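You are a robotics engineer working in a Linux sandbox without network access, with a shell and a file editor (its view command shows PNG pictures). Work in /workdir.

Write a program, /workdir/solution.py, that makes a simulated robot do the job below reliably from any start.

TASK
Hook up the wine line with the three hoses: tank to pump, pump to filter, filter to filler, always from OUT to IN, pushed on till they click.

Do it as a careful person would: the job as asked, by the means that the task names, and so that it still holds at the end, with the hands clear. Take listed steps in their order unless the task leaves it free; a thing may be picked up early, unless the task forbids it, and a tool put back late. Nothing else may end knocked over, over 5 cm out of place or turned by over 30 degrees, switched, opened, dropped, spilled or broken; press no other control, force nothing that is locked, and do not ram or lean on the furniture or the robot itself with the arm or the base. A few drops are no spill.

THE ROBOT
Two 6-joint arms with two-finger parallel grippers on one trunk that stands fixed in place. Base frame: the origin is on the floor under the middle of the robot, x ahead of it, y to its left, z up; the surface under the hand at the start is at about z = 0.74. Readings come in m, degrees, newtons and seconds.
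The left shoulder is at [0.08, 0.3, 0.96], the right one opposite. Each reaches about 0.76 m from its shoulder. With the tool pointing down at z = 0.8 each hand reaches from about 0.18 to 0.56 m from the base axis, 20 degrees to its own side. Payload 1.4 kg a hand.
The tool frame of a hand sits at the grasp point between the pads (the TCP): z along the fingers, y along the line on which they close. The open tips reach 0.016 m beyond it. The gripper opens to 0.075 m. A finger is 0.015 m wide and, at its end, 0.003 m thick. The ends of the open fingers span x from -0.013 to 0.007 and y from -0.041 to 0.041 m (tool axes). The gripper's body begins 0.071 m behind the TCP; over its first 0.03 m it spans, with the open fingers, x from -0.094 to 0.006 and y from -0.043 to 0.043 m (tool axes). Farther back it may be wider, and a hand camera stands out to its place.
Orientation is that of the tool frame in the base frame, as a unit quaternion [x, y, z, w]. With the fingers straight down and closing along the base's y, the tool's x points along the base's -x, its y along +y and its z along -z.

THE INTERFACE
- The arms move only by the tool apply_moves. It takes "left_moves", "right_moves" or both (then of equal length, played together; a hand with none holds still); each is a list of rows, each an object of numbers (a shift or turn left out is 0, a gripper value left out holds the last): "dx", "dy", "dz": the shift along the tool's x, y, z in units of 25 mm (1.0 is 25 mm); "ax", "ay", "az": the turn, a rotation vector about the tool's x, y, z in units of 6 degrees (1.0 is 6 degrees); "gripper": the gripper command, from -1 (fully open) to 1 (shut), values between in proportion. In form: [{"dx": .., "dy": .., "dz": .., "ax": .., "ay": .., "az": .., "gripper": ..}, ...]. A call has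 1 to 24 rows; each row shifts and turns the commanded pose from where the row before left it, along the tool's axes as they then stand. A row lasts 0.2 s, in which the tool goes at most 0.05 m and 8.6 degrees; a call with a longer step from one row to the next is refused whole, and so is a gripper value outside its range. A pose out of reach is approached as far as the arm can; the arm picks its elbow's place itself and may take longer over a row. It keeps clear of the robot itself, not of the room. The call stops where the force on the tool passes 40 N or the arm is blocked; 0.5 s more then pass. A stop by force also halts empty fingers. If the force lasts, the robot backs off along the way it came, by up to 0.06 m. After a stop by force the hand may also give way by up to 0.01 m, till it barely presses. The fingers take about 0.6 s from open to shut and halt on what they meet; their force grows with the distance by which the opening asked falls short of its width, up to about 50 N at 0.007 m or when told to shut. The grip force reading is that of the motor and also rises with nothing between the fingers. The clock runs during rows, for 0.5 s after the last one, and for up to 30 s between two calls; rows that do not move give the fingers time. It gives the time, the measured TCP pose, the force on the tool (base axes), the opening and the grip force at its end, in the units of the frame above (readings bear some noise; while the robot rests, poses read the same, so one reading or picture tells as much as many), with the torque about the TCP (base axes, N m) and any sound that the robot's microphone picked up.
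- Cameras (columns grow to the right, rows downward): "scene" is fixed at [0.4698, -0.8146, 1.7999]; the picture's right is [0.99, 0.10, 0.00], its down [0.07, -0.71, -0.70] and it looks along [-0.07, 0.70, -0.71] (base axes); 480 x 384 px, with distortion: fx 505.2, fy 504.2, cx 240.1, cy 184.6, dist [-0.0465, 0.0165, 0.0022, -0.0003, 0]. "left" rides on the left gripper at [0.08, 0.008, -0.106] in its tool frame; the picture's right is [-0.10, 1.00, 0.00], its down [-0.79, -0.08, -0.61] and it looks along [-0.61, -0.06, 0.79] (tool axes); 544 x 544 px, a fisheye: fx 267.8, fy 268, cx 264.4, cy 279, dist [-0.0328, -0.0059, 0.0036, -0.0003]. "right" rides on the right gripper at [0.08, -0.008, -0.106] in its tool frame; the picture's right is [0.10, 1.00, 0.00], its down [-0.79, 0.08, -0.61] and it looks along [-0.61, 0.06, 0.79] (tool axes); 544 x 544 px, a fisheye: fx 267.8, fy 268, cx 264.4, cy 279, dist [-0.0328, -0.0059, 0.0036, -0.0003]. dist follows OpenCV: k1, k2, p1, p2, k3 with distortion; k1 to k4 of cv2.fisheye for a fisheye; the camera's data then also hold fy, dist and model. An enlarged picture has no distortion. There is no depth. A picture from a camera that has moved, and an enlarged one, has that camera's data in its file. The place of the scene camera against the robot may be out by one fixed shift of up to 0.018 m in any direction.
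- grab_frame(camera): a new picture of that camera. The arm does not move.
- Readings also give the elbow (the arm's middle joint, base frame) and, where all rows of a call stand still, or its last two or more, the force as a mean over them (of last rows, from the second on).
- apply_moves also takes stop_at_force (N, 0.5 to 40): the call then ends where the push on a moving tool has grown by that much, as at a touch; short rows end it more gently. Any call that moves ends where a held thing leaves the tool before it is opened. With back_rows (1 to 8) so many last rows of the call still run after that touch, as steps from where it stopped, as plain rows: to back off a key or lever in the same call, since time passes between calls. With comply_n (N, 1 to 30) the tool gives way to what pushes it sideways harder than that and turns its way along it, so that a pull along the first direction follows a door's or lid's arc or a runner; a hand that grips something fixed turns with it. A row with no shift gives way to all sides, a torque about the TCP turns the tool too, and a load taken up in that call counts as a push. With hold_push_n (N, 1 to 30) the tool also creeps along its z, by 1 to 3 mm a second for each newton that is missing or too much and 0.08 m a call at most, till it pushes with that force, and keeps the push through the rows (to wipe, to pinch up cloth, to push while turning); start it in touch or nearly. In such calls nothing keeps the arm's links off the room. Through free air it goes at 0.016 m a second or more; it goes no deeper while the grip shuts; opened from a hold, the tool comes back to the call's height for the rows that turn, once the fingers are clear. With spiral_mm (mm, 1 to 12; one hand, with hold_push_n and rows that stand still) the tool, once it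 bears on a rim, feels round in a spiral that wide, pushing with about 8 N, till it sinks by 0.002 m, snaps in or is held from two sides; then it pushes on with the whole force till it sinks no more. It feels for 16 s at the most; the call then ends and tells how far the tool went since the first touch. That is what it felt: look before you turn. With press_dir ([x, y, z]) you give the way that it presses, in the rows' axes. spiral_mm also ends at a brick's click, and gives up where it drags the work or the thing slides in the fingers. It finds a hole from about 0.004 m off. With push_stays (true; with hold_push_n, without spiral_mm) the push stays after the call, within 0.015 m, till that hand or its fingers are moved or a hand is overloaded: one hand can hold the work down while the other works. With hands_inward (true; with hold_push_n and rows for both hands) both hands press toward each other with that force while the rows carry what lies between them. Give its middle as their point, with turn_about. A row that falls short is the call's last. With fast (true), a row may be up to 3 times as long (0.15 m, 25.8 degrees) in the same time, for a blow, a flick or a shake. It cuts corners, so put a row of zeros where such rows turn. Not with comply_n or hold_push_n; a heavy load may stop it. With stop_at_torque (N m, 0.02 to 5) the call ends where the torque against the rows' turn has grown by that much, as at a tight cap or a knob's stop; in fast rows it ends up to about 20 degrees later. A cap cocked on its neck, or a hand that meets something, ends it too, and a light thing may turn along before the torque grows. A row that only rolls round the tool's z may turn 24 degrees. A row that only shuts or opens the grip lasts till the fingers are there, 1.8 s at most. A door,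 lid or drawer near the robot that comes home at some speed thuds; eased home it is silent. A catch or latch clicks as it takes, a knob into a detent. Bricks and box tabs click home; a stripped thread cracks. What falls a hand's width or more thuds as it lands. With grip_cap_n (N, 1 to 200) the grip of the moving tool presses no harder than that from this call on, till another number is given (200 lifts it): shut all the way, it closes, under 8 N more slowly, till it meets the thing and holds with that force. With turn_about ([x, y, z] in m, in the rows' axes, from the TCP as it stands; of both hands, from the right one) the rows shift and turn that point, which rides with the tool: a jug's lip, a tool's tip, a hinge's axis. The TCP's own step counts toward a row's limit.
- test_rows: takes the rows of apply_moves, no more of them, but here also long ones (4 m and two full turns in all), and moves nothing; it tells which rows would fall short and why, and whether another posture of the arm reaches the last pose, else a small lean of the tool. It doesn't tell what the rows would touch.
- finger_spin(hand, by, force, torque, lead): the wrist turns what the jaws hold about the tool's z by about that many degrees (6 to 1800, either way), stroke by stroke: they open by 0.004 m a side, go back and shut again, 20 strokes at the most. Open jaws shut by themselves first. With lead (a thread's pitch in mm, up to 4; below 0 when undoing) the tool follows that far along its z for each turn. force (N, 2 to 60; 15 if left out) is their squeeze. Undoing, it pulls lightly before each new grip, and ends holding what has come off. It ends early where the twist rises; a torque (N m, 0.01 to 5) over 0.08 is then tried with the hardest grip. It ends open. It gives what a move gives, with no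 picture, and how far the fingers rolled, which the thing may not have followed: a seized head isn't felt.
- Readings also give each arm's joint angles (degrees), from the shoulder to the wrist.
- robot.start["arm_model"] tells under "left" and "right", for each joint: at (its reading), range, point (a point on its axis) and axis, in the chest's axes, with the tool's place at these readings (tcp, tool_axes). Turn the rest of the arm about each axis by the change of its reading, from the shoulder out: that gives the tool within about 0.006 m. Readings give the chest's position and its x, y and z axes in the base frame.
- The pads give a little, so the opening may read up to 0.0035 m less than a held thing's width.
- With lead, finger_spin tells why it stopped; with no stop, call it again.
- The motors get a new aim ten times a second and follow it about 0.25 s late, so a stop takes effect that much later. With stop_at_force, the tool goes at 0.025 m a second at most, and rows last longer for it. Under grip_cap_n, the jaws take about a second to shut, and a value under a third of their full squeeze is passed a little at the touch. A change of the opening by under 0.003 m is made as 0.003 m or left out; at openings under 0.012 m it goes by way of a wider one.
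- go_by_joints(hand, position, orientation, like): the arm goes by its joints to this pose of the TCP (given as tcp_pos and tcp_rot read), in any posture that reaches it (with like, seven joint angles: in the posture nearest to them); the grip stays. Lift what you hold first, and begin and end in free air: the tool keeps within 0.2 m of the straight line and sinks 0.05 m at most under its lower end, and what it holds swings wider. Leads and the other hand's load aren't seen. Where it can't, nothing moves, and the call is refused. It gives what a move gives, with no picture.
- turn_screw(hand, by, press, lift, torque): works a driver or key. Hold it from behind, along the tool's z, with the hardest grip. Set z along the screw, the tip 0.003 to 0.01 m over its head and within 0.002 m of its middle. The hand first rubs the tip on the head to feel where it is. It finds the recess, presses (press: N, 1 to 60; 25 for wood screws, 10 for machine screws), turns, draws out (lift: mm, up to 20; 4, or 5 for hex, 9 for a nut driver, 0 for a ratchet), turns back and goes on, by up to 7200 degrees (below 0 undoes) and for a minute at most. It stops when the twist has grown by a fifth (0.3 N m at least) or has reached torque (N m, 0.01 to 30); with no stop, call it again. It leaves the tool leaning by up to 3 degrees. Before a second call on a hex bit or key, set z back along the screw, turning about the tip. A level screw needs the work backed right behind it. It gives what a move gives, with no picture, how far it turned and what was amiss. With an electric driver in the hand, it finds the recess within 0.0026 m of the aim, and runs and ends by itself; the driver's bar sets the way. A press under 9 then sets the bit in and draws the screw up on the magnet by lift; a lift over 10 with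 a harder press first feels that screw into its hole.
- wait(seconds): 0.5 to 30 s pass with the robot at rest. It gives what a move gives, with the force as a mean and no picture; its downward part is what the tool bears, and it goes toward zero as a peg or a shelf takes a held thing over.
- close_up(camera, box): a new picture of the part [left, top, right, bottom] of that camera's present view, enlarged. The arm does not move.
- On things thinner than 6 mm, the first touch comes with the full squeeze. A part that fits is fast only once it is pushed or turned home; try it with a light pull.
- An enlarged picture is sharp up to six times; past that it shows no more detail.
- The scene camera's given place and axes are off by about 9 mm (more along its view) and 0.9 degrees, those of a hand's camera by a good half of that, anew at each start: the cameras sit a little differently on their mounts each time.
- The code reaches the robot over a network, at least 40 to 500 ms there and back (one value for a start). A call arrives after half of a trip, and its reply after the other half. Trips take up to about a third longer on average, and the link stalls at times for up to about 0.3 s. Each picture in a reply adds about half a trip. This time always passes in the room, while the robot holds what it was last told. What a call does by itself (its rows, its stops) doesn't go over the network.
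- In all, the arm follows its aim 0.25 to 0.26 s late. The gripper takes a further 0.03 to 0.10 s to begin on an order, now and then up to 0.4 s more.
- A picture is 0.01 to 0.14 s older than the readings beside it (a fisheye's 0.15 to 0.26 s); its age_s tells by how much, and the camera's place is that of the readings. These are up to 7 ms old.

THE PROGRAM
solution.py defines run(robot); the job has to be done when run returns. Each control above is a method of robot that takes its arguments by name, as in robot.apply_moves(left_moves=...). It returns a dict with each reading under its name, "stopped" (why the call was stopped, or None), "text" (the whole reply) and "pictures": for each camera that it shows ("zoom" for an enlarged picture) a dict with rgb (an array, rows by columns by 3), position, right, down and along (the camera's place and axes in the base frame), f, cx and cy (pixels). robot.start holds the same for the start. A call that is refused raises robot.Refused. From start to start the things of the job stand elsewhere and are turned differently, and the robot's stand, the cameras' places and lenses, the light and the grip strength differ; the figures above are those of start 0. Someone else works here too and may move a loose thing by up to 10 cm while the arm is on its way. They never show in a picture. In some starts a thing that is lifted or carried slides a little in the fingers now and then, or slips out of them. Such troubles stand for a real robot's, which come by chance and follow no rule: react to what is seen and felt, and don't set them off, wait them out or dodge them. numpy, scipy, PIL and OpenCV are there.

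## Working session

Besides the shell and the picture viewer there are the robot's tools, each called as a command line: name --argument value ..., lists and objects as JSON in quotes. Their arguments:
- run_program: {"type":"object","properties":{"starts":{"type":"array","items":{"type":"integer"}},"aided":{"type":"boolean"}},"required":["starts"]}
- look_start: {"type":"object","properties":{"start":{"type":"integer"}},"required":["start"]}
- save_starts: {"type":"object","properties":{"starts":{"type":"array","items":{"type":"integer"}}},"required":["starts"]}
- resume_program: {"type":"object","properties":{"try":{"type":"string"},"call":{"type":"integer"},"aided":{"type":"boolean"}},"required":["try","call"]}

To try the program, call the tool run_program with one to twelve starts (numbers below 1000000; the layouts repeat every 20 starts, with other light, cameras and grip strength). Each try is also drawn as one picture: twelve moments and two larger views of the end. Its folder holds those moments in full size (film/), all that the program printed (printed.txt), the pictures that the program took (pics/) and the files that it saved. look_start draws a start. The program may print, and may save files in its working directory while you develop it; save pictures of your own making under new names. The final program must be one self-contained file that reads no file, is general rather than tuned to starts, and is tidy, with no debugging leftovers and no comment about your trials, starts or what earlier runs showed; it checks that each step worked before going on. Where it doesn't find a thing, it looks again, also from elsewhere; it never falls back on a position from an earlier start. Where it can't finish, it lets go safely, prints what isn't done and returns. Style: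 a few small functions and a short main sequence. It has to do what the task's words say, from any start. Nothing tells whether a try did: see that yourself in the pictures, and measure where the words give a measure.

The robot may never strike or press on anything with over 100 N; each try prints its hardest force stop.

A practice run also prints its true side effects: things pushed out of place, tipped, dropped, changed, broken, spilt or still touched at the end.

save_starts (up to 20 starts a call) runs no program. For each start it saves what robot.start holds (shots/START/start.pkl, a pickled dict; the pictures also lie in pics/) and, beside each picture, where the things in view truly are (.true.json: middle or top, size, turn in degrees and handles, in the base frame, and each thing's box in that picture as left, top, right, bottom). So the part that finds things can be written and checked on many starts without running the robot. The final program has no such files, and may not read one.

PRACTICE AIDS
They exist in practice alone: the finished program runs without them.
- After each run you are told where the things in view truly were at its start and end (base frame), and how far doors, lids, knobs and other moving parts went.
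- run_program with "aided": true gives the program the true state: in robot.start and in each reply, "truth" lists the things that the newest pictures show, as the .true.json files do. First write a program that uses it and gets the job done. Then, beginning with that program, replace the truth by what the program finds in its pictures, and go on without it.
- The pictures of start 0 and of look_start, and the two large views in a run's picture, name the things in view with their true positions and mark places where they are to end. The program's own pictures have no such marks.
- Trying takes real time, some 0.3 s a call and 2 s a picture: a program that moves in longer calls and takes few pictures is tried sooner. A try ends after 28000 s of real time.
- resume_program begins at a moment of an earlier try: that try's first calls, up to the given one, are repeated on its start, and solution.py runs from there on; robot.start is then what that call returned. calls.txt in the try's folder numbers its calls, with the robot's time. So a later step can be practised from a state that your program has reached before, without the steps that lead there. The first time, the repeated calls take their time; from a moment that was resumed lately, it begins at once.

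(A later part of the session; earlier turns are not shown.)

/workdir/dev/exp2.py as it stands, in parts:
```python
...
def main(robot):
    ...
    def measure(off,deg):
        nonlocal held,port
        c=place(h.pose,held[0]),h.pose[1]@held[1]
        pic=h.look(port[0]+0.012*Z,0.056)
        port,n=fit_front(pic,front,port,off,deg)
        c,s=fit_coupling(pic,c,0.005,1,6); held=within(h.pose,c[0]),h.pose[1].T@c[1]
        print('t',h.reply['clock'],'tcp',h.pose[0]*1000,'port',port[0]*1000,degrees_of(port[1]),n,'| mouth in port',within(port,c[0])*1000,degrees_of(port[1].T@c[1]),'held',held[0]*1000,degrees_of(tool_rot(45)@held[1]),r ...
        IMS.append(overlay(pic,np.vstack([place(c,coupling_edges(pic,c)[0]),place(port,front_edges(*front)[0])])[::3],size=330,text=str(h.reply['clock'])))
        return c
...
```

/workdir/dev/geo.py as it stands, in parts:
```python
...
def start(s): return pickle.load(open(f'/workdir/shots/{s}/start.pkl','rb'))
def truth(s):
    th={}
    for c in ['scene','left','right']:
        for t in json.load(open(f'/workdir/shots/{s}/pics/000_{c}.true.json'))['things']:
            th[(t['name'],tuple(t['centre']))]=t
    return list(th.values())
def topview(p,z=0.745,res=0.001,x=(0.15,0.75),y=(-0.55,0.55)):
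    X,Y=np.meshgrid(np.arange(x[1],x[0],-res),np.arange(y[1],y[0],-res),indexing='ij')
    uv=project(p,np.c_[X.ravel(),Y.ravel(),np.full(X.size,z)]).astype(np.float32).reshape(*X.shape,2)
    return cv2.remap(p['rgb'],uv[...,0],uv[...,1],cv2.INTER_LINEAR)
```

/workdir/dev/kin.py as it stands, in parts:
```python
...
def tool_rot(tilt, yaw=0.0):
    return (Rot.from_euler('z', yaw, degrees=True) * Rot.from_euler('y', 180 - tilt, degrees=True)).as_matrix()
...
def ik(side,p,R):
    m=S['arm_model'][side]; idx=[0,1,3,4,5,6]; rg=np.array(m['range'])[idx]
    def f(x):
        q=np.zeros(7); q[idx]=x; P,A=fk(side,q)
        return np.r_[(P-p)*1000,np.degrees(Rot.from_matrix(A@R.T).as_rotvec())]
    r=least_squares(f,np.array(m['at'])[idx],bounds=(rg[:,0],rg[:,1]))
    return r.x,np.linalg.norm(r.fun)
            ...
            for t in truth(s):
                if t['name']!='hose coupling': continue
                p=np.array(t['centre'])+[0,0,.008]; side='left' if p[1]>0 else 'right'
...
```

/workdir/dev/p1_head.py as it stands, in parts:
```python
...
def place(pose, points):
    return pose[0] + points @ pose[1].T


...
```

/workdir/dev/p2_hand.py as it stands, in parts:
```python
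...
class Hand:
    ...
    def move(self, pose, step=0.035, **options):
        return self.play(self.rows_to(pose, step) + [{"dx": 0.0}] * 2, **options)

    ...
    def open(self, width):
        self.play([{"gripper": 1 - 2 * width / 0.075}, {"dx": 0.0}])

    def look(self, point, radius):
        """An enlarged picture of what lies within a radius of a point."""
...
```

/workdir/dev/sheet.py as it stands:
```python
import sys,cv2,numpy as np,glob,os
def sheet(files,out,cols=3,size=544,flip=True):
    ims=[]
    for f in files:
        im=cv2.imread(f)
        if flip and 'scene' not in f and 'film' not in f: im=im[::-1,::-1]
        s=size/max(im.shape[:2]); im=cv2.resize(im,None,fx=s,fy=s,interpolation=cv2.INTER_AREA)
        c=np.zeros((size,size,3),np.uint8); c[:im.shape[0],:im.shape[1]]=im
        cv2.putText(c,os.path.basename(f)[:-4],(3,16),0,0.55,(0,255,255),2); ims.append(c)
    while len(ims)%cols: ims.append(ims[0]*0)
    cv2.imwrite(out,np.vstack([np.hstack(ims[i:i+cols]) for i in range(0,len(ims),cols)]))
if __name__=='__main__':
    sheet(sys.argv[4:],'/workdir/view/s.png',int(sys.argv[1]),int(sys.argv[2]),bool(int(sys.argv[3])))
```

```bash
cd /workdir && python3 - <<'E'
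import sys; sys.path.insert(0,'dev')
from geo import *
ims=[]
for s in range(20):
    p=start(s)['pictures']['scene']
    im=topview(p,0.745,0.0022,(0.1,0.75),(-0.55,0.55)).copy()
    for t in truth(s):
        if t['name']=='hose coupling':
            c=np.array(t['centre']); a=np.radians(t['yaw']+90)
            q=((0.55-c[1])/0.0022,(0.75-c[0])/0.0022)
            cv2.arrowedLine(im,(int(q[0]),int(q[1])),(int(q[0]-15*np.sin(a)),int(q[1]-15*np.cos(a))),(255,0,0),1)
    cv2.putText(im,str(s),(5,20),0,0.7,(255,255,0),2)
    ims.append(im)
sh=np.vstack([np.hstack(ims[i:i+4]) for i in range(0,20,4)])
cv2.imwrite('view/tops.png',sh[:,:,::-1]); print(sh.shape)
E
```

```text
(1480, 2000, 3)
```

View /workdir/view/tops.png

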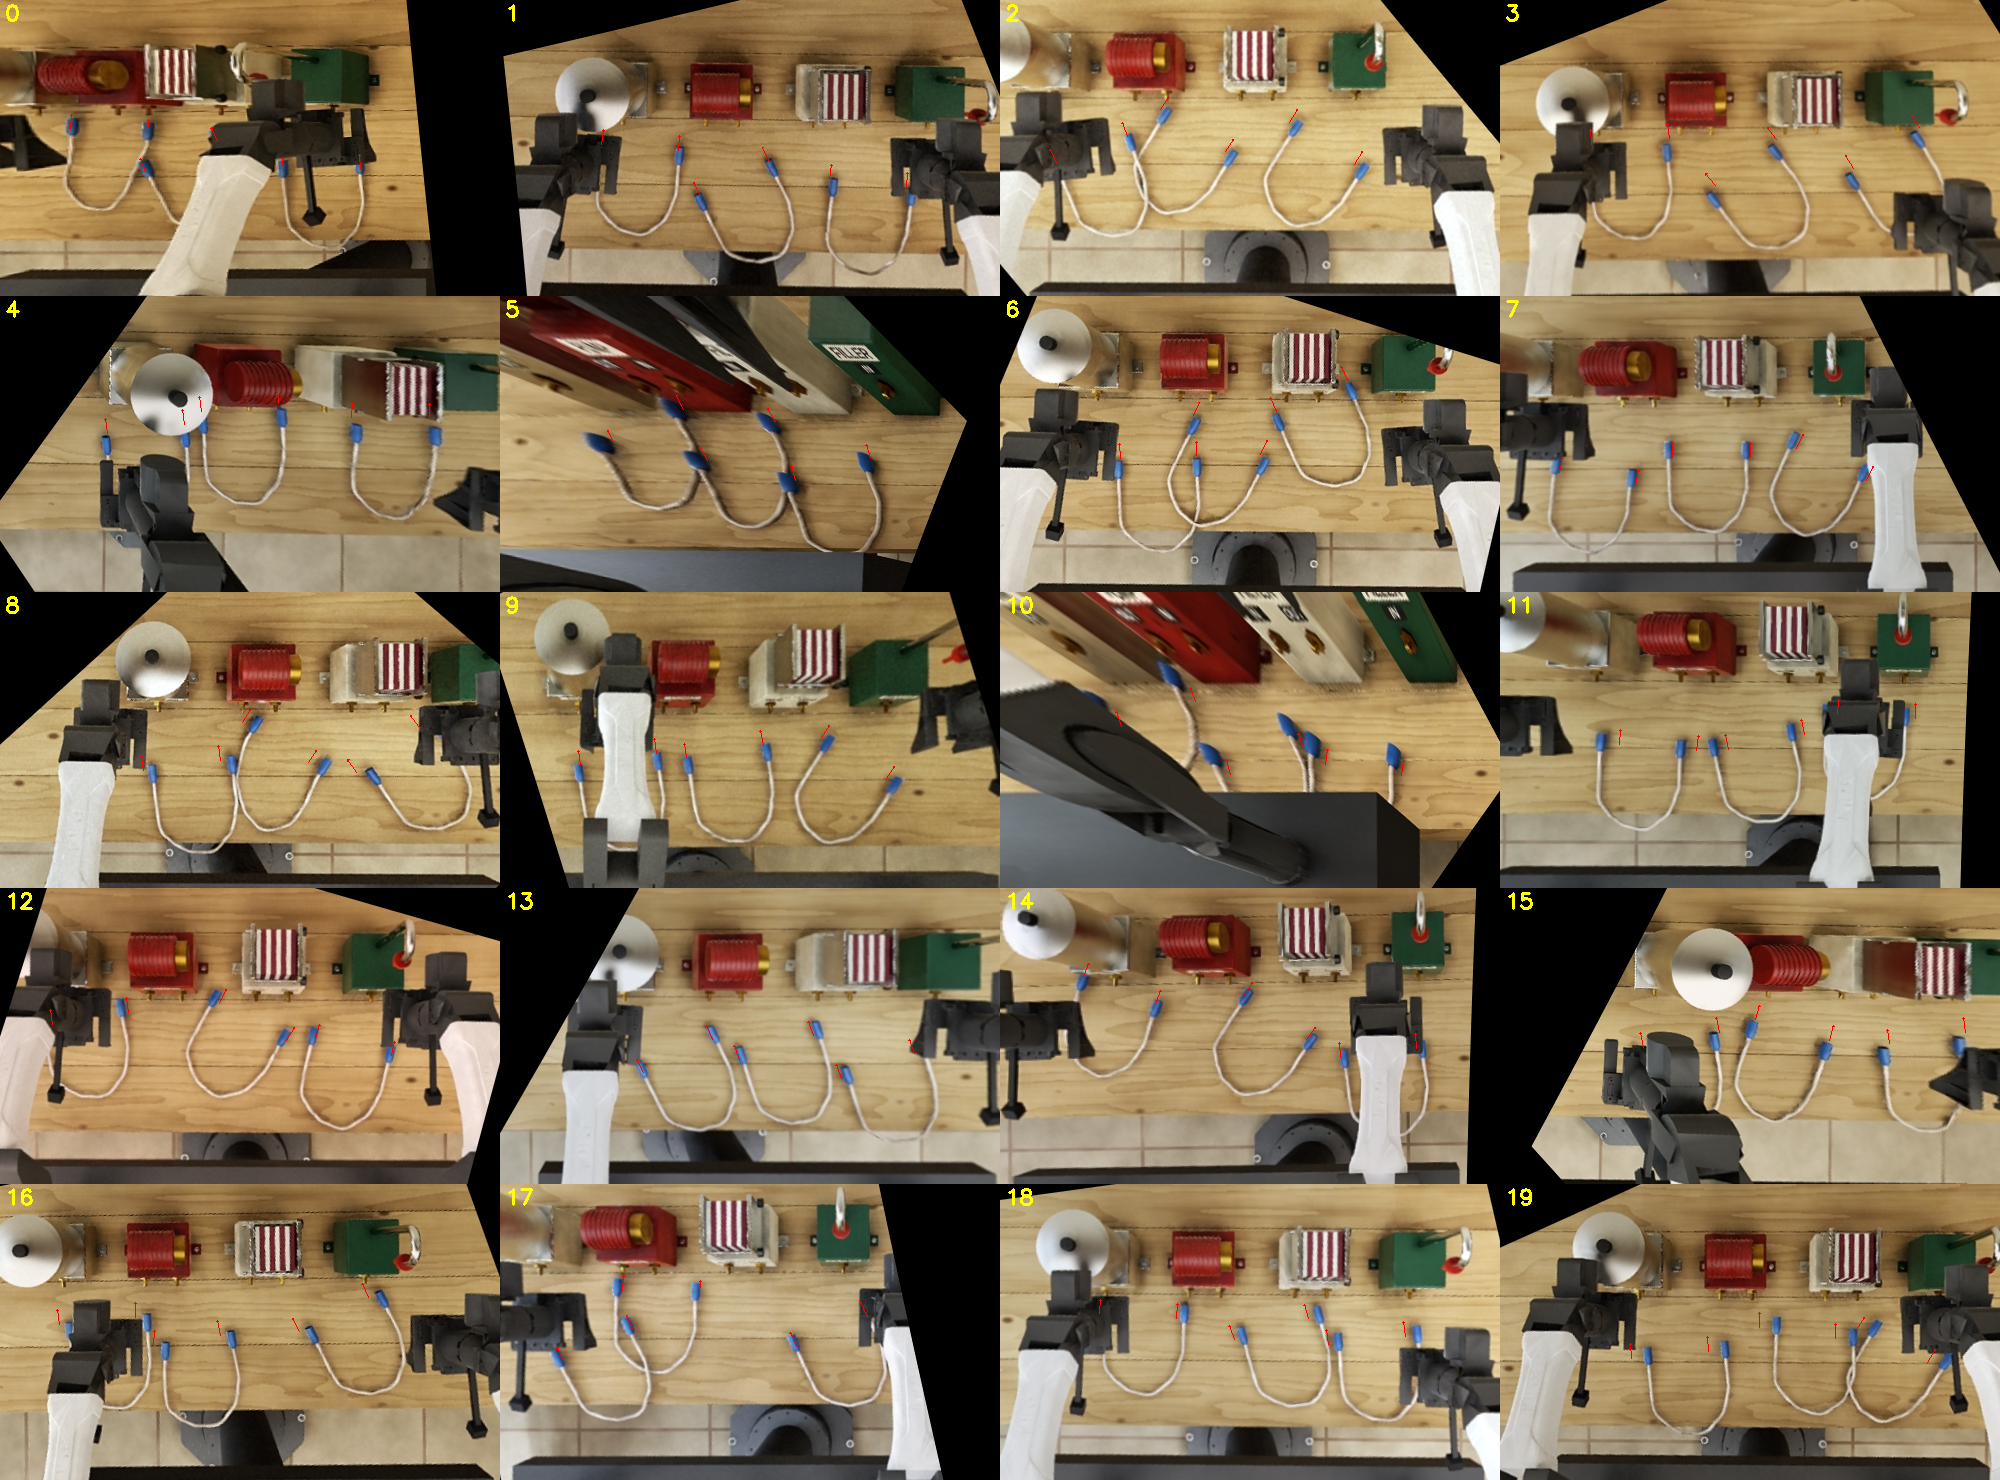

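```bash
cd /workdir/dev && python3 - <<'E'
from kin import *
np.set_printoptions(suppress=True,precision=0,linewidth=200)
for tilt in (0,5,10,15,20):
    for z in (0.98,1.02,1.06,1.10):
        for x in (0.32,0.37):
            R=tool_rot(tilt); p=np.array([x,0.2,z]); q,e=ik('left',p,R)
            cam=p+R@[0.08,0,-0.106]; h=cam[2]-0.745
            if e<0.5: print(tilt,x,z,q,'cam',cam*1000,'sees',round(cam[0]+h*np.tan(np.radians(tilt+37.7-57)),2),round(cam[0]+h*np.tan(np.radians(tilt+35)),2))
E
python3 sheet.py 3 544 1 ../shots/6/pics/000_left.png ../shots/6/pics/000_right.png ../shots/6/pics/000_scene.png
```

```text
0 0.32 0.98 [18. 10. 93. 76. 90. 18.] cam [ 240.  200. 1086.] sees 0.12 0.48
0 0.37 0.98 [16. 21. 79. 79. 90. 16.] cam [ 290.  200. 1086.] sees 0.17 0.53
0 0.32 1.02 [18. 11. 83. 86. 90. 18.] cam [ 240.  200. 1126.] sees 0.11 0.51
5 0.32 0.98 [19.  6. 98. 72. 92. 19.] cam [ 231.  200. 1079.] sees 0.15 0.51
5 0.37 0.98 [16. 17. 85. 74. 91. 16.] cam [ 281.  200. 1079.] sees 0.2 0.56
5 0.32 1.02 [19.  7. 88. 81. 92. 19.] cam [ 231.  200. 1119.] sees 0.14 0.54
5 0.37 1.02 [16. 18. 74. 83. 91. 16.] cam [ 281.  200. 1119.] sees 0.19 0.59
10 0.32 0.98 [ 20.   2. 102.  67.  93.  20.] cam [ 223.  200. 1070.] sees 0.17 0.55
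10 0.37 0.98 [17. 12. 90. 68. 93. 17.] cam [ 273.  200. 1070.] sees 0.22 0.6
10 0.32 1.02 [20.  2. 92. 76. 93. 20.] cam [ 223.  200. 1110.] sees 0.16 0.59
10 0.37 1.02 [17. 13. 80. 77. 93. 17.] cam [ 273.  200. 1110.] sees 0.21 0.64
10 0.32 1.06 [20.  5. 80. 86. 93. 20.] cam [ 223.  200. 1150.] sees 0.16 0.63
10 0.37 1.06 [17. 16. 67. 88. 93. 17.] cam [ 273.  200. 1150.] sees 0.21 0.68
15 0.32 0.98 [ 21.  -3. 106.  62.  95.  20.] cam [ 215.  200. 1062.] sees 0.19 0.59
15 0.37 0.98 [18.  8. 96. 62. 95. 17.] cam [ 265.  200. 1062.] sees 0.24 0.64
15 0.32 1.02 [21. -2. 97. 71. 95. 20.] cam [ 215.  200. 1102.] sees 0.19 0.64
15 0.37 1.02 [18.  8. 86. 72. 95. 17.] cam [ 265.  200. 1102.] sees 0.24 0.69
15 0.32 1.06 [21.  0. 85. 81. 95. 20.] cam [ 215.  200. 1142.] sees 0.19 0.69
15 0.37 1.06 [18. 11. 73. 81. 95. 17.] cam [ 265.  200. 1142.] sees 0.24 0.74
20 0.32 0.98 [ 22.  -7. 111.  57.  97.  21.] cam [ 209.  200. 1052.] sees 0.21 0.65
20 0.37 0.98 [ 19.   3. 101.  57.  96.  18.] cam [ 259.  200. 1052.] sees 0.26 0.7
20 0.32 1.02 [ 22.  -6. 101.  67.  97.  21.] cam [ 209.  200. 1092.] sees 0.21 0.7
20 0.37 1.02 [19.  4. 91. 66. 96. 18.] cam [ 259.  200. 1092.] sees 0.26 0.75
20 0.32 1.06 [22. -4. 90. 76. 97. 21.] cam [ 209.  200. 1132.] sees 0.21 0.76
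20 0.37 1.06 [19.  6. 80. 75. 96. 18.] cam [ 259.  200. 1132.] sees 0.26 0.81
20 0.32 1.1 [22. -1. 77. 85. 97. 21.] cam [ 209.  200. 1172.] sees 0.21 0.82
20 0.37 1.1 [19. 10. 65. 86. 96. 18.] cam [ 259.  200. 1172.] sees 0.26 0.87
```

View /workdir/view/s.png

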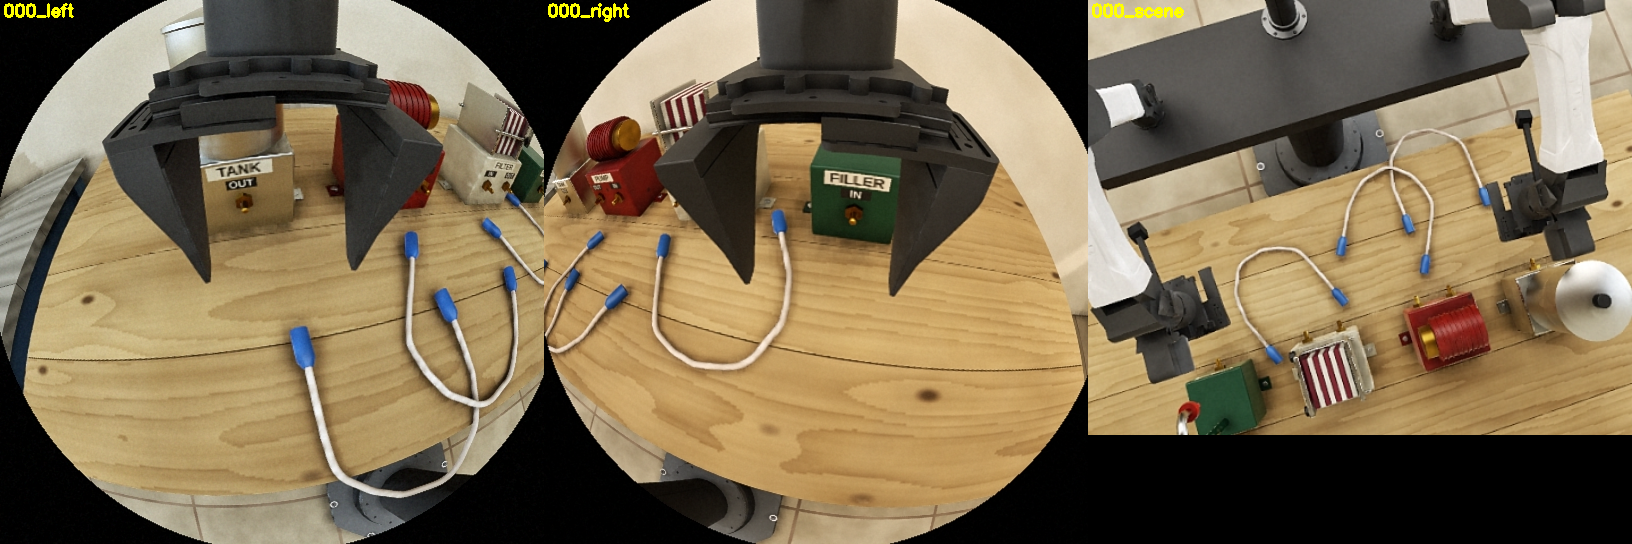

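```bash
cd /workdir/dev && cat > exp3.py <<'E'

import pickle
def run(robot):
    log={}
    for side,s in (('left',1),('right',-1)):
        h=Hand(robot,side)
        def keep(name,pic): log[side,name]=dict(pic=pic,pose=h.pose,width=h.width)
        h.move((np.array([0.32,s*0.25,0.86]),tool_rot(0)))
        keep('tip75',h.look(place(h.pose,0.014*Z),0.06))
        h.open(0.036)
        keep('tip36',h.look(place(h.pose,0.014*Z),0.036))
        h.open(0.075)
        h.move((np.array([0.34,s*0.2,0.95]),tool_rot(42)))
        for i,y in enumerate((0.33,0.10)):
            keep('front%d'%i,h.look(np.array([0.55,s*y,0.82]),0.17))
        h.move((np.array([0.33,s*0.15,1.03]),tool_rot(10)))
        keep('top',robot.grab_frame(camera=side)['pictures'][side])
        keep('topz0',h.look(np.array([0.35,s*0.30,0.74]),0.30))
        keep('topz1',h.look(np.array([0.35,s*0.0,0.74]),0.30))
    pickle.dump(log,open('log.pkl','wb'))
E
cat p1_head.py p2_hand.py exp3.py > ../solution.py
```

```text
(no output)
```

run_program --starts '[0,1,2,3,4,5,6,7,8,9]' --aided true

```text
start 0: the program ran to its end; ended at 30 s after 24 calls; force stops 0; side effects: none; picture: runs/009_start0/film.png
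truly, at the start (base frame, m): wine hose middle [0.351, 0.334, 0.746]; hose coupling middle [0.465, 0.394, 0.749], turned -94.0 degrees; hose coupling middle [0.455, 0.225, 0.749], turned -94.0 degrees; wine hose middle [0.302, 0.107, 0.745]; hose coupling middle [0.371, 0.229, 0.749], turned -67.0 degrees; hose coupling middle [0.439, 0.072, 0.749], turned -67.0 degrees; wine hose middle [0.262, -0.163, 0.745]; hose coupling middle [0.37, -0.073, 0.749], turned -87.0 degrees; hose coupling middle [0.377, -0.243, 0.749], turned -87.0 degrees
truly, at the end (base frame, m): wine hose middle [0.351, 0.334, 0.746]; hose coupling middle [0.465, 0.394, 0.749], turned -94.0 degrees; hose coupling middle [0.455, 0.225, 0.749], turned -94.0 degrees; wine hose middle [0.302, 0.107, 0.745]; hose coupling middle [0.371, 0.229, 0.749], turned -67.0 degrees; hose coupling middle [0.439, 0.072, 0.749], turned -67.0 degrees; wine hose middle [0.262, -0.163, 0.745]; hose coupling middle [0.37, -0.073, 0.749], turned -87.0 degrees; hose coupling middle [0.377, -0.243, 0.749], turned -87.0 degrees

start 1: the program ran to its end; ended at 22 s after 24 calls; force stops 0; side effects: none; picture: runs/009_start1/film.png
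truly, at the start (base frame, m): wine hose middle [0.315, 0.252, 0.745]; hose coupling middle [0.433, 0.326, 0.749], turned -95.0 degrees; hose coupling middle [0.418, 0.157, 0.749], turned -95.0 degrees; wine hose middle [0.257, -0.017, 0.744]; hose coupling middle [0.319, 0.109, 0.749], turned -64.0 degrees; hose coupling middle [0.395, -0.043, 0.749], turned -64.0 degrees; wine hose middle [0.236, -0.248, 0.744]; hose coupling middle [0.355, -0.176, 0.749], turned -96.0 degrees; hose coupling middle [0.338, -0.344, 0.749], turned -96.0 degrees
truly, at the end (base frame, m): wine hose middle [0.315, 0.252, 0.745]; hose coupling middle [0.433, 0.326, 0.749], turned -95.0 degrees; hose coupling middle [0.418, 0.157, 0.749], turned -95.0 degrees; wine hose middle [0.257, -0.017, 0.744]; hose coupling middle [0.319, 0.109, 0.749], turned -64.0 degrees; hose coupling middle [0.395, -0.043, 0.749], turned -64.0 degrees; wine hose middle [0.236, -0.248, 0.744]; hose coupling middle [0.355, -0.176, 0.749], turned -96.0 degrees; hose coupling middle [0.338, -0.344, 0.749], turned -96.0 degrees

start 2: the program ran to its end; ended at 20 s after 24 calls; force stops 0; side effects: none; picture: runs/009_start2/film.png
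truly, at the start (base frame, m): wine hose middle [0.316, 0.308, 0.747]; hose coupling middle [0.39, 0.426, 0.749], turned -68.0 degrees; hose coupling middle [0.45, 0.27, 0.75], turned -70.0 degrees; wine hose middle [0.369, 0.186, 0.745]; hose coupling middle [0.508, 0.197, 0.749], turned -123.0 degrees; hose coupling middle [0.416, 0.054, 0.749], turned -122.0 degrees; wine hose middle [0.341, -0.097, 0.745]; hose coupling middle [0.481, -0.086, 0.749], turned -123.0 degrees; hose coupling middle [0.389, -0.229, 0.749], turned -123.0 degrees
truly, at the end (base frame, m): wine hose middle [0.316, 0.308, 0.747]; hose coupling middle [0.39, 0.426, 0.749], turned -68.0 degrees; hose coupling middle [0.45, 0.27, 0.75], turned -70.0 degrees; wine hose middle [0.369, 0.186, 0.745]; hose coupling middle [0.508, 0.197, 0.749], turned -123.0 degrees; hose coupling middle [0.416, 0.054, 0.749], turned -122.0 degrees; wine hose middle [0.341, -0.097, 0.745]; hose coupling middle [0.481, -0.086, 0.749], turned -123.0 degrees; hose coupling middle [0.389, -0.229, 0.749], turned -123.0 degrees

start 3: the program ran to its end; ended at 18 s after 24 calls; force stops 0; side effects: none; picture: runs/009_start3/film.png
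truly, at the start (base frame, m): wine hose middle [0.328, 0.254, 0.745]; hose coupling middle [0.432, 0.348, 0.749], turned -85.0 degrees; hose coupling middle [0.446, 0.178, 0.749], turned -85.0 degrees; wine hose middle [0.304, -0.057, 0.745]; hose coupling middle [0.342, 0.077, 0.749], turned -53.0 degrees; hose coupling middle [0.444, -0.059, 0.749], turned -53.0 degrees; wine hose middle [0.33, -0.358, 0.745]; hose coupling middle [0.38, -0.227, 0.749], turned -58.0 degrees; hose coupling middle [0.469, -0.372, 0.749], turned -58.0 degrees
truly, at the end (base frame, m): wine hose middle [0.328, 0.254, 0.745]; hose coupling middle [0.432, 0.348, 0.749], turned -85.0 degrees; hose coupling middle [0.446, 0.178, 0.749], turned -85.0 degrees; wine hose middle [0.304, -0.057, 0.745]; hose coupling middle [0.342, 0.077, 0.749], turned -53.0 degrees; hose coupling middle [0.444, -0.059, 0.749], turned -53.0 degrees; wine hose middle [0.33, -0.358, 0.745]; hose coupling middle [0.38, -0.227, 0.749], turned -58.0 degrees; hose coupling middle [0.469, -0.372, 0.749], turned -58.0 degrees

start 4: the program ran to its end; ended at 22 s after 24 calls; force stops 0; side effects: none; picture: runs/009_start4/film.png
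truly, at the start (base frame, m): wine hose middle [0.347, 0.216, 0.745]; hose coupling middle [0.448, 0.313, 0.749], turned -83.0 degrees; hose coupling middle [0.468, 0.145, 0.749], turned -83.0 degrees; wine hose middle [0.394, 0.012, 0.745]; hose coupling middle [0.497, 0.107, 0.749], turned -84.0 degrees; hose coupling middle [0.514, -0.063, 0.749], turned -84.0 degrees; wine hose middle [0.37, -0.307, 0.745]; hose coupling middle [0.483, -0.224, 0.749], turned -91.0 degrees; hose coupling middle [0.48, -0.394, 0.749], turned -91.0 degrees
truly, at the end (base frame, m): wine hose middle [0.347, 0.216, 0.745]; hose coupling middle [0.448, 0.313, 0.749], turned -83.0 degrees; hose coupling middle [0.468, 0.145, 0.749], turned -83.0 degrees; wine hose middle [0.394, 0.012, 0.745]; hose coupling middle [0.497, 0.107, 0.749], turned -84.0 degrees; hose coupling middle [0.514, -0.063, 0.749], turned -84.0 degrees; wine hose middle [0.37, -0.307, 0.745]; hose coupling middle [0.483, -0.224, 0.749], turned -91.0 degrees; hose coupling middle [0.48, -0.394, 0.749], turned -91.0 degrees

start 5: the program ran to its end; ended at 22 s after 24 calls; force stops 0; side effects: none; picture: runs/009_start5/film.png
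truly, at the start (base frame, m): wine hose middle [0.361, 0.178, 0.745]; hose coupling middle [0.425, 0.299, 0.749], turned -63.0 degrees; hose coupling middle [0.501, 0.147, 0.749], turned -63.0 degrees; wine hose middle [0.328, -0.023, 0.745]; hose coupling middle [0.389, 0.093, 0.749], turned -60.0 degrees; hose coupling middle [0.474, -0.055, 0.749], turned -60.0 degrees; wine hose middle [0.261, -0.213, 0.745]; hose coupling middle [0.345, -0.101, 0.749], turned -74.0 degrees; hose coupling middle [0.392, -0.265, 0.749], turned -74.0 degrees
truly, at the end (base frame, m): wine hose middle [0.361, 0.178, 0.745]; hose coupling middle [0.425, 0.299, 0.749], turned -63.0 degrees; hose coupling middle [0.501, 0.147, 0.749], turned -63.0 degrees; wine hose middle [0.328, -0.023, 0.745]; hose coupling middle [0.389, 0.093, 0.749], turned -60.0 degrees; hose coupling middle [0.474, -0.055, 0.749], turned -60.0 degrees; wine hose middle [0.261, -0.213, 0.745]; hose coupling middle [0.345, -0.101, 0.749], turned -74.0 degrees; hose coupling middle [0.392, -0.265, 0.749], turned -74.0 degrees

start 6: the program ran to its end; ended at 22 s after 24 calls; force stops 0; side effects: none; picture: runs/009_start6/film.png
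truly, at the start (base frame, m): wine hose middle [0.284, 0.198, 0.744]; hose coupling middle [0.392, 0.286, 0.749], turned -88.0 degrees; hose coupling middle [0.398, 0.117, 0.749], turned -88.0 degrees; wine hose middle [0.346, 0.102, 0.747]; hose coupling middle [0.487, 0.125, 0.749], turned -117.0 degrees; hose coupling middle [0.402, -0.024, 0.749], turned -117.0 degrees; wine hose middle [0.429, -0.181, 0.745]; hose coupling middle [0.497, -0.058, 0.749], turned -66.0 degrees; hose coupling middle [0.565, -0.214, 0.749], turned -66.0 degrees
truly, at the end (base frame, m): wine hose middle [0.284, 0.198, 0.744]; hose coupling middle [0.392, 0.286, 0.749], turned -88.0 degrees; hose coupling middle [0.398, 0.117, 0.749], turned -88.0 degrees; wine hose middle [0.346, 0.102, 0.747]; hose coupling middle [0.487, 0.125, 0.749], turned -117.0 degrees; hose coupling middle [0.402, -0.024, 0.749], turned -117.0 degrees; wine hose middle [0.429, -0.181, 0.745]; hose coupling middle [0.497, -0.058, 0.749], turned -66.0 degrees; hose coupling middle [0.565, -0.214, 0.749], turned -66.0 degrees

start 7: the program ran to its end; ended at 18 s after 24 calls; force stops 0; side effects: none; picture: runs/009_start7/film.png
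truly, at the start (base frame, m): wine hose middle [0.238, 0.355, 0.744]; hose coupling middle [0.362, 0.419, 0.749], turned -100.0 degrees; hose coupling middle [0.333, 0.252, 0.749], turned -100.0 degrees; wine hose middle [0.283, 0.086, 0.745]; hose coupling middle [0.395, 0.17, 0.749], turned -90.0 degrees; hose coupling middle [0.394, 0.0, 0.749], turned -90.0 degrees; wine hose middle [0.278, -0.133, 0.745]; hose coupling middle [0.415, -0.103, 0.749], turned -115.0 degrees; hose coupling middle [0.344, -0.257, 0.749], turned -115.0 degrees
truly, at the end (base frame, m): wine hose middle [0.238, 0.355, 0.744]; hose coupling middle [0.362, 0.419, 0.749], turned -100.0 degrees; hose coupling middle [0.333, 0.252, 0.749], turned -100.0 degrees; wine hose middle [0.283, 0.086, 0.745]; hose coupling middle [0.395, 0.17, 0.749], turned -90.0 degrees; hose coupling middle [0.394, 0.0, 0.749], turned -90.0 degrees; wine hose middle [0.278, -0.133, 0.745]; hose coupling middle [0.415, -0.103, 0.749], turned -115.0 degrees; hose coupling middle [0.344, -0.257, 0.749], turned -115.0 degrees

start 8: the program ran to its end; ended at 21 s after 24 calls; force stops 0; side effects: none; picture: runs/009_start8/film.png
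truly, at the start (base frame, m): wine hose middle [0.258, 0.138, 0.745]; hose coupling middle [0.358, 0.235, 0.749], turned -83.0 degrees; hose coupling middle [0.379, 0.066, 0.749], turned -83.0 degrees; wine hose middle [0.317, -0.01, 0.745]; hose coupling middle [0.463, 0.017, 0.749], turned -122.0 degrees; hose coupling middle [0.374, -0.128, 0.749], turned -122.0 degrees; wine hose middle [0.311, -0.367, 0.745]; hose coupling middle [0.354, -0.234, 0.749], turned -55.0 degrees; hose coupling middle [0.452, -0.373, 0.749], turned -55.0 degrees
truly, at the end (base frame, m): wine hose middle [0.258, 0.138, 0.745]; hose coupling middle [0.358, 0.235, 0.749], turned -83.0 degrees; hose coupling middle [0.379, 0.066, 0.749], turned -83.0 degrees; wine hose middle [0.317, -0.01, 0.745]; hose coupling middle [0.463, 0.017, 0.749], turned -122.0 degrees; hose coupling middle [0.374, -0.128, 0.749], turned -122.0 degrees; wine hose middle [0.311, -0.367, 0.745]; hose coupling middle [0.354, -0.234, 0.749], turned -55.0 degrees; hose coupling middle [0.452, -0.373, 0.749], turned -55.0 degrees

start 9: the program ran to its end; ended at 22 s after 24 calls; force stops 0; side effects: none; picture: runs/009_start9/film.png
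truly, at the start (base frame, m): wine hose middle [0.271, 0.273, 0.745]; hose coupling middle [0.369, 0.373, 0.749], turned -82.0 degrees; hose coupling middle [0.394, 0.205, 0.749], turned -82.0 degrees; wine hose middle [0.289, 0.038, 0.745]; hose coupling middle [0.385, 0.139, 0.749], turned -81.0 degrees; hose coupling middle [0.412, -0.029, 0.749], turned -81.0 degrees; wine hose middle [0.29, -0.17, 0.745]; hose coupling middle [0.429, -0.157, 0.749], turned -122.0 degrees; hose coupling middle [0.339, -0.301, 0.749], turned -122.0 degrees
truly, at the end (base frame, m): wine hose middle [0.271, 0.273, 0.745]; hose coupling middle [0.369, 0.373, 0.749], turned -82.0 degrees; hose coupling middle [0.394, 0.205, 0.749], turned -82.0 degrees; wine hose middle [0.289, 0.038, 0.745]; hose coupling middle [0.385, 0.139, 0.749], turned -81.0 degrees; hose coupling middle [0.412, -0.029, 0.749], turned -81.0 degrees; wine hose middle [0.29, -0.17, 0.745]; hose coupling middle [0.429, -0.157, 0.749], turned -122.0 degrees; hose coupling middle [0.339, -0.301, 0.749], turned -122.0 degrees
```

run_program --starts '[10,11,12,13,14,15,16,17,18,19]'

```text
start 10: the program ran to its end; ended at 22 s after 24 calls; force stops 0; side effects: none; picture: runs/010_start10/film.png
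truly, at the start (base frame, m): wine hose middle [0.376, 0.166, 0.745]; hose coupling middle [0.455, 0.282, 0.749], turned -71.0 degrees; hose coupling middle [0.509, 0.121, 0.749], turned -71.0 degrees; wine hose middle [0.272, -0.073, 0.745]; hose coupling middle [0.349, 0.042, 0.749], turned -71.0 degrees; hose coupling middle [0.407, -0.118, 0.749], turned -71.0 degrees; wine hose middle [0.248, -0.237, 0.744]; hose coupling middle [0.371, -0.167, 0.749], turned -95.0 degrees; hose coupling middle [0.347, -0.334, 0.749], turned -98.0 degrees
truly, at the end (base frame, m): wine hose middle [0.376, 0.166, 0.745]; hose coupling middle [0.455, 0.282, 0.749], turned -71.0 degrees; hose coupling middle [0.509, 0.121, 0.749], turned -71.0 degrees; wine hose middle [0.272, -0.073, 0.745]; hose coupling middle [0.349, 0.042, 0.749], turned -71.0 degrees; hose coupling middle [0.407, -0.118, 0.749], turned -71.0 degrees; wine hose middle [0.248, -0.237, 0.744]; hose coupling middle [0.371, -0.167, 0.749], turned -95.0 degrees; hose coupling middle [0.347, -0.334, 0.749], turned -98.0 degrees

start 11: the program ran to its end; ended at 25 s after 24 calls; force stops 0; side effects: none; picture: runs/010_start11/film.png
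truly, at the start (base frame, m): wine hose middle [0.297, 0.211, 0.744]; hose coupling middle [0.415, 0.287, 0.749], turned -95.0 degrees; hose coupling middle [0.401, 0.117, 0.749], turned -95.0 degrees; wine hose middle [0.312, -0.057, 0.745]; hose coupling middle [0.404, 0.048, 0.749], turned -79.0 degrees; hose coupling middle [0.437, -0.119, 0.749], turned -79.0 degrees; wine hose middle [0.365, -0.273, 0.745]; hose coupling middle [0.48, -0.193, 0.749], turned -93.0 degrees; hose coupling middle [0.472, -0.363, 0.749], turned -93.0 degrees
truly, at the end (base frame, m): wine hose middle [0.297, 0.211, 0.744]; hose coupling middle [0.415, 0.287, 0.749], turned -95.0 degrees; hose coupling middle [0.401, 0.117, 0.749], turned -95.0 degrees; wine hose middle [0.312, -0.057, 0.745]; hose coupling middle [0.404, 0.048, 0.749], turned -79.0 degrees; hose coupling middle [0.437, -0.119, 0.749], turned -79.0 degrees; wine hose middle [0.365, -0.273, 0.745]; hose coupling middle [0.48, -0.193, 0.749], turned -93.0 degrees; hose coupling middle [0.472, -0.363, 0.749], turned -93.0 degrees

start 12: the program ran to its end; ended at 19 s after 24 calls; force stops 0; side effects: none; picture: runs/010_start12/film.png
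truly, at the start (base frame, m): wine hose middle [0.353, 0.333, 0.745]; hose coupling middle [0.45, 0.434, 0.749], turned -81.0 degrees; hose coupling middle [0.477, 0.267, 0.749], turned -81.0 degrees; wine hose middle [0.36, 0.048, 0.745]; hose coupling middle [0.498, 0.067, 0.749], turned -119.0 degrees; hose coupling middle [0.415, -0.081, 0.749], turned -119.0 degrees; wine hose middle [0.291, -0.203, 0.745]; hose coupling middle [0.418, -0.145, 0.749], turned -103.0 degrees; hose coupling middle [0.381, -0.311, 0.749], turned -103.0 degrees
truly, at the end (base frame, m): wine hose middle [0.353, 0.333, 0.745]; hose coupling middle [0.45, 0.434, 0.749], turned -81.0 degrees; hose coupling middle [0.477, 0.267, 0.749], turned -81.0 degrees; wine hose middle [0.36, 0.048, 0.745]; hose coupling middle [0.498, 0.067, 0.749], turned -119.0 degrees; hose coupling middle [0.415, -0.081, 0.749], turned -119.0 degrees; wine hose middle [0.291, -0.203, 0.745]; hose coupling middle [0.418, -0.145, 0.749], turned -103.0 degrees; hose coupling middle [0.381, -0.311, 0.749], turned -103.0 degrees

start 13: the program ran to its end; ended at 26 s after 24 calls; force stops 0; side effects: none; picture: runs/010_start13/film.png
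truly, at the start (base frame, m): wine hose middle [0.28, 0.11, 0.745]; hose coupling middle [0.343, 0.235, 0.749], turned -64.0 degrees; hose coupling middle [0.417, 0.082, 0.749], turned -64.0 degrees; wine hose middle [0.294, -0.093, 0.745]; hose coupling middle [0.373, 0.023, 0.749], turned -72.0 degrees; hose coupling middle [0.426, -0.139, 0.749], turned -72.0 degrees; wine hose middle [0.253, -0.318, 0.744]; hose coupling middle [0.33, -0.202, 0.749], turned -71.0 degrees; hose coupling middle [0.386, -0.362, 0.749], turned -71.0 degrees
truly, at the end (base frame, m): wine hose middle [0.28, 0.11, 0.745]; hose coupling middle [0.343, 0.235, 0.749], turned -64.0 degrees; hose coupling middle [0.417, 0.082, 0.749], turned -64.0 degrees; wine hose middle [0.294, -0.093, 0.745]; hose coupling middle [0.373, 0.023, 0.749], turned -72.0 degrees; hose coupling middle [0.426, -0.139, 0.749], turned -72.0 degrees; wine hose middle [0.253, -0.318, 0.744]; hose coupling middle [0.33, -0.202, 0.749], turned -71.0 degrees; hose coupling middle [0.386, -0.362, 0.749], turned -71.0 degrees

start 14: the program ran to its end; ended at 17 s after 24 calls; force stops 0; side effects: none; picture: runs/010_start14/film.png
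truly, at the start (base frame, m): wine hose middle [0.42, 0.328, 0.745]; hose coupling middle [0.554, 0.367, 0.749], turned -111.0 degrees; hose coupling middle [0.493, 0.208, 0.749], turned -111.0 degrees; wine hose middle [0.375, 0.009, 0.745]; hose coupling middle [0.515, 0.013, 0.749], turned -126.0 degrees; hose coupling middle [0.416, -0.125, 0.749], turned -126.0 degrees; wine hose middle [0.276, -0.295, 0.743]; hose coupling middle [0.378, -0.2, 0.749], turned -84.0 degrees; hose coupling middle [0.396, -0.367, 0.749], turned -84.0 degrees
truly, at the end (base frame, m): wine hose middle [0.42, 0.328, 0.745]; hose coupling middle [0.554, 0.367, 0.749], turned -111.0 degrees; hose coupling middle [0.493, 0.208, 0.749], turned -111.0 degrees; wine hose middle [0.375, 0.009, 0.745]; hose coupling middle [0.515, 0.013, 0.749], turned -126.0 degrees; hose coupling middle [0.416, -0.125, 0.749], turned -126.0 degrees; wine hose middle [0.276, -0.295, 0.743]; hose coupling middle [0.378, -0.2, 0.749], turned -84.0 degrees; hose coupling middle [0.396, -0.367, 0.749], turned -84.0 degrees

start 15: the program ran to its end; ended at 18 s after 24 calls; force stops 0; side effects: none; picture: runs/010_start15/film.png
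truly, at the start (base frame, m): wine hose middle [0.307, 0.13, 0.745]; hose coupling middle [0.4, 0.235, 0.749], turned -79.0 degrees; hose coupling middle [0.433, 0.068, 0.749], turned -79.0 degrees; wine hose middle [0.33, -0.065, 0.745]; hose coupling middle [0.46, -0.012, 0.749], turned -105.0 degrees; hose coupling middle [0.415, -0.176, 0.749], turned -105.0 degrees; wine hose middle [0.309, -0.407, 0.745]; hose coupling middle [0.407, -0.307, 0.749], turned -81.0 degrees; hose coupling middle [0.432, -0.475, 0.749], turned -81.0 degrees
truly, at the end (base frame, m): wine hose middle [0.307, 0.13, 0.745]; hose coupling middle [0.4, 0.235, 0.749], turned -79.0 degrees; hose coupling middle [0.433, 0.068, 0.749], turned -79.0 degrees; wine hose middle [0.33, -0.065, 0.745]; hose coupling middle [0.46, -0.012, 0.749], turned -105.0 degrees; hose coupling middle [0.415, -0.176, 0.749], turned -105.0 degrees; wine hose middle [0.309, -0.407, 0.745]; hose coupling middle [0.407, -0.307, 0.749], turned -81.0 degrees; hose coupling middle [0.432, -0.475, 0.749], turned -81.0 degrees

start 16: the program ran to its end; ended at 26 s after 24 calls; force stops 0; side effects: none; picture: runs/010_start16/film.png
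truly, at the start (base frame, m): wine hose middle [0.337, 0.326, 0.745]; hose coupling middle [0.44, 0.42, 0.749], turned -85.0 degrees; hose coupling middle [0.456, 0.251, 0.749], turned -88.0 degrees; wine hose middle [0.294, 0.13, 0.744]; hose coupling middle [0.394, 0.212, 0.749], turned -93.0 degrees; hose coupling middle [0.417, 0.066, 0.749], turned -81.0 degrees; wine hose middle [0.363, -0.234, 0.745]; hose coupling middle [0.425, -0.108, 0.749], turned -64.0 degrees; hose coupling middle [0.501, -0.261, 0.749], turned -64.0 degrees
truly, at the end (base frame, m): wine hose middle [0.337, 0.326, 0.745]; hose coupling middle [0.44, 0.42, 0.749], turned -85.0 degrees; hose coupling middle [0.456, 0.251, 0.749], turned -88.0 degrees; wine hose middle [0.294, 0.13, 0.744]; hose coupling middle [0.394, 0.212, 0.749], turned -93.0 degrees; hose coupling middle [0.417, 0.066, 0.749], turned -81.0 degrees; wine hose middle [0.363, -0.234, 0.745]; hose coupling middle [0.425, -0.108, 0.749], turned -64.0 degrees; hose coupling middle [0.501, -0.261, 0.749], turned -64.0 degrees

start 17: the program ran to its end; ended at 28 s after 24 calls; force stops 0; side effects: none; picture: runs/010_start17/film.png
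truly, at the start (base frame, m): wine hose middle [0.295, 0.286, 0.745]; hose coupling middle [0.36, 0.41, 0.749], turned -64.0 degrees; hose coupling middle [0.431, 0.257, 0.75], turned -65.0 degrees; wine hose middle [0.399, 0.203, 0.745]; hose coupling middle [0.515, 0.281, 0.749], turned -94.0 degrees; hose coupling middle [0.505, 0.111, 0.749], turned -93.0 degrees; wine hose middle [0.325, -0.224, 0.745]; hose coupling middle [0.393, -0.102, 0.749], turned -66.0 degrees; hose coupling middle [0.461, -0.257, 0.749], turned -66.0 degrees
truly, at the end (base frame, m): wine hose middle [0.295, 0.286, 0.745]; hose coupling middle [0.36, 0.41, 0.749], turned -64.0 degrees; hose coupling middle [0.431, 0.257, 0.75], turned -65.0 degrees; wine hose middle [0.399, 0.203, 0.745]; hose coupling middle [0.515, 0.281, 0.749], turned -94.0 degrees; hose coupling middle [0.505, 0.111, 0.749], turned -93.0 degrees; wine hose middle [0.325, -0.224, 0.745]; hose coupling middle [0.393, -0.102, 0.749], turned -66.0 degrees; hose coupling middle [0.461, -0.257, 0.749], turned -66.0 degrees

start 18: the program ran to its end; ended at 19 s after 24 calls; force stops 0; side effects: none; picture: runs/010_start18/film.png
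truly, at the start (base frame, m): wine hose middle [0.348, 0.253, 0.745]; hose coupling middle [0.464, 0.331, 0.749], turned -93.0 degrees; hose coupling middle [0.454, 0.161, 0.749], turned -93.0 degrees; wine hose middle [0.324, -0.077, 0.745]; hose coupling middle [0.408, 0.035, 0.749], turned -74.0 degrees; hose coupling middle [0.454, -0.129, 0.749], turned -74.0 degrees; wine hose middle [0.295, -0.267, 0.745]; hose coupling middle [0.397, -0.172, 0.749], turned -84.0 degrees; hose coupling middle [0.414, -0.341, 0.749], turned -84.0 degrees
truly, at the end (base frame, m): wine hose middle [0.348, 0.253, 0.745]; hose coupling middle [0.464, 0.331, 0.749], turned -93.0 degrees; hose coupling middle [0.454, 0.161, 0.749], turned -93.0 degrees; wine hose middle [0.324, -0.077, 0.745]; hose coupling middle [0.408, 0.035, 0.749], turned -74.0 degrees; hose coupling middle [0.454, -0.129, 0.749], turned -74.0 degrees; wine hose middle [0.295, -0.267, 0.745]; hose coupling middle [0.397, -0.172, 0.749], turned -84.0 degrees; hose coupling middle [0.414, -0.341, 0.749], turned -84.0 degrees

start 19: the program ran to its end; ended at 30 s after 24 calls; force stops 0; side effects: none; picture: runs/010_start19/film.png
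truly, at the start (base frame, m): wine hose middle [0.264, 0.166, 0.745]; hose coupling middle [0.367, 0.261, 0.749], turned -85.0 degrees; hose coupling middle [0.382, 0.091, 0.749], turned -85.0 degrees; wine hose middle [0.312, -0.1, 0.746]; hose coupling middle [0.435, -0.021, 0.749], turned -91.0 degrees; hose coupling middle [0.41, -0.188, 0.751], turned -89.0 degrees; wine hose middle [0.297, -0.258, 0.748]; hose coupling middle [0.429, -0.234, 0.749], turned -121.0 degrees; hose coupling middle [0.358, -0.39, 0.749], turned -122.0 degrees
truly, at the end (base frame, m): wine hose middle [0.264, 0.166, 0.745]; hose coupling middle [0.367, 0.261, 0.749], turned -85.0 degrees; hose coupling middle [0.382, 0.091, 0.749], turned -85.0 degrees; wine hose middle [0.312, -0.1, 0.746]; hose coupling middle [0.435, -0.021, 0.749], turned -91.0 degrees; hose coupling middle [0.41, -0.188, 0.751], turned -89.0 degrees; wine hose middle [0.297, -0.258, 0.748]; hose coupling middle [0.429, -0.234, 0.749], turned -121.0 degrees; hose coupling middle [0.358, -0.39, 0.749], turned -122.0 degrees
```

```bash
cd /workdir/dev && cat > data.py <<'E'
import pickle,glob,numpy as np,cv2
np.set_printoptions(suppress=True,precision=1,linewidth=200)
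def log(s): return pickle.load(open(f'/workdir/runs/{"009" if s<10 else "010"}_start{s}/log.pkl','rb'))
def grid(ims,path,cols,size=None,flip=False):
    ims=[(cv2.resize(i,(size,size),interpolation=cv2.INTER_AREA) if size else i) for i in ims]
    if flip: ims=[i[::-1,::-1] for i in ims]
    while len(ims)%cols: ims.append(ims[0]*0)
    cv2.imwrite(path,np.vstack([np.hstack(ims[i:i+cols]) for i in range(0,len(ims),cols)])[:,:,::-1])
E
python3 - <<'E'
from data import *
L=log(2); L2=log(19)
grid([L['left',k]['pic']['rgb'] for k in ('tip75','tip36','front0','front1')]+[L['left',k]['pic']['rgb'] for k in ('top','topz0','topz1')]+[L2['right','top']['pic']['rgb']],'../view/s.png',4,480,True)
E
```

```text
(no output)
```

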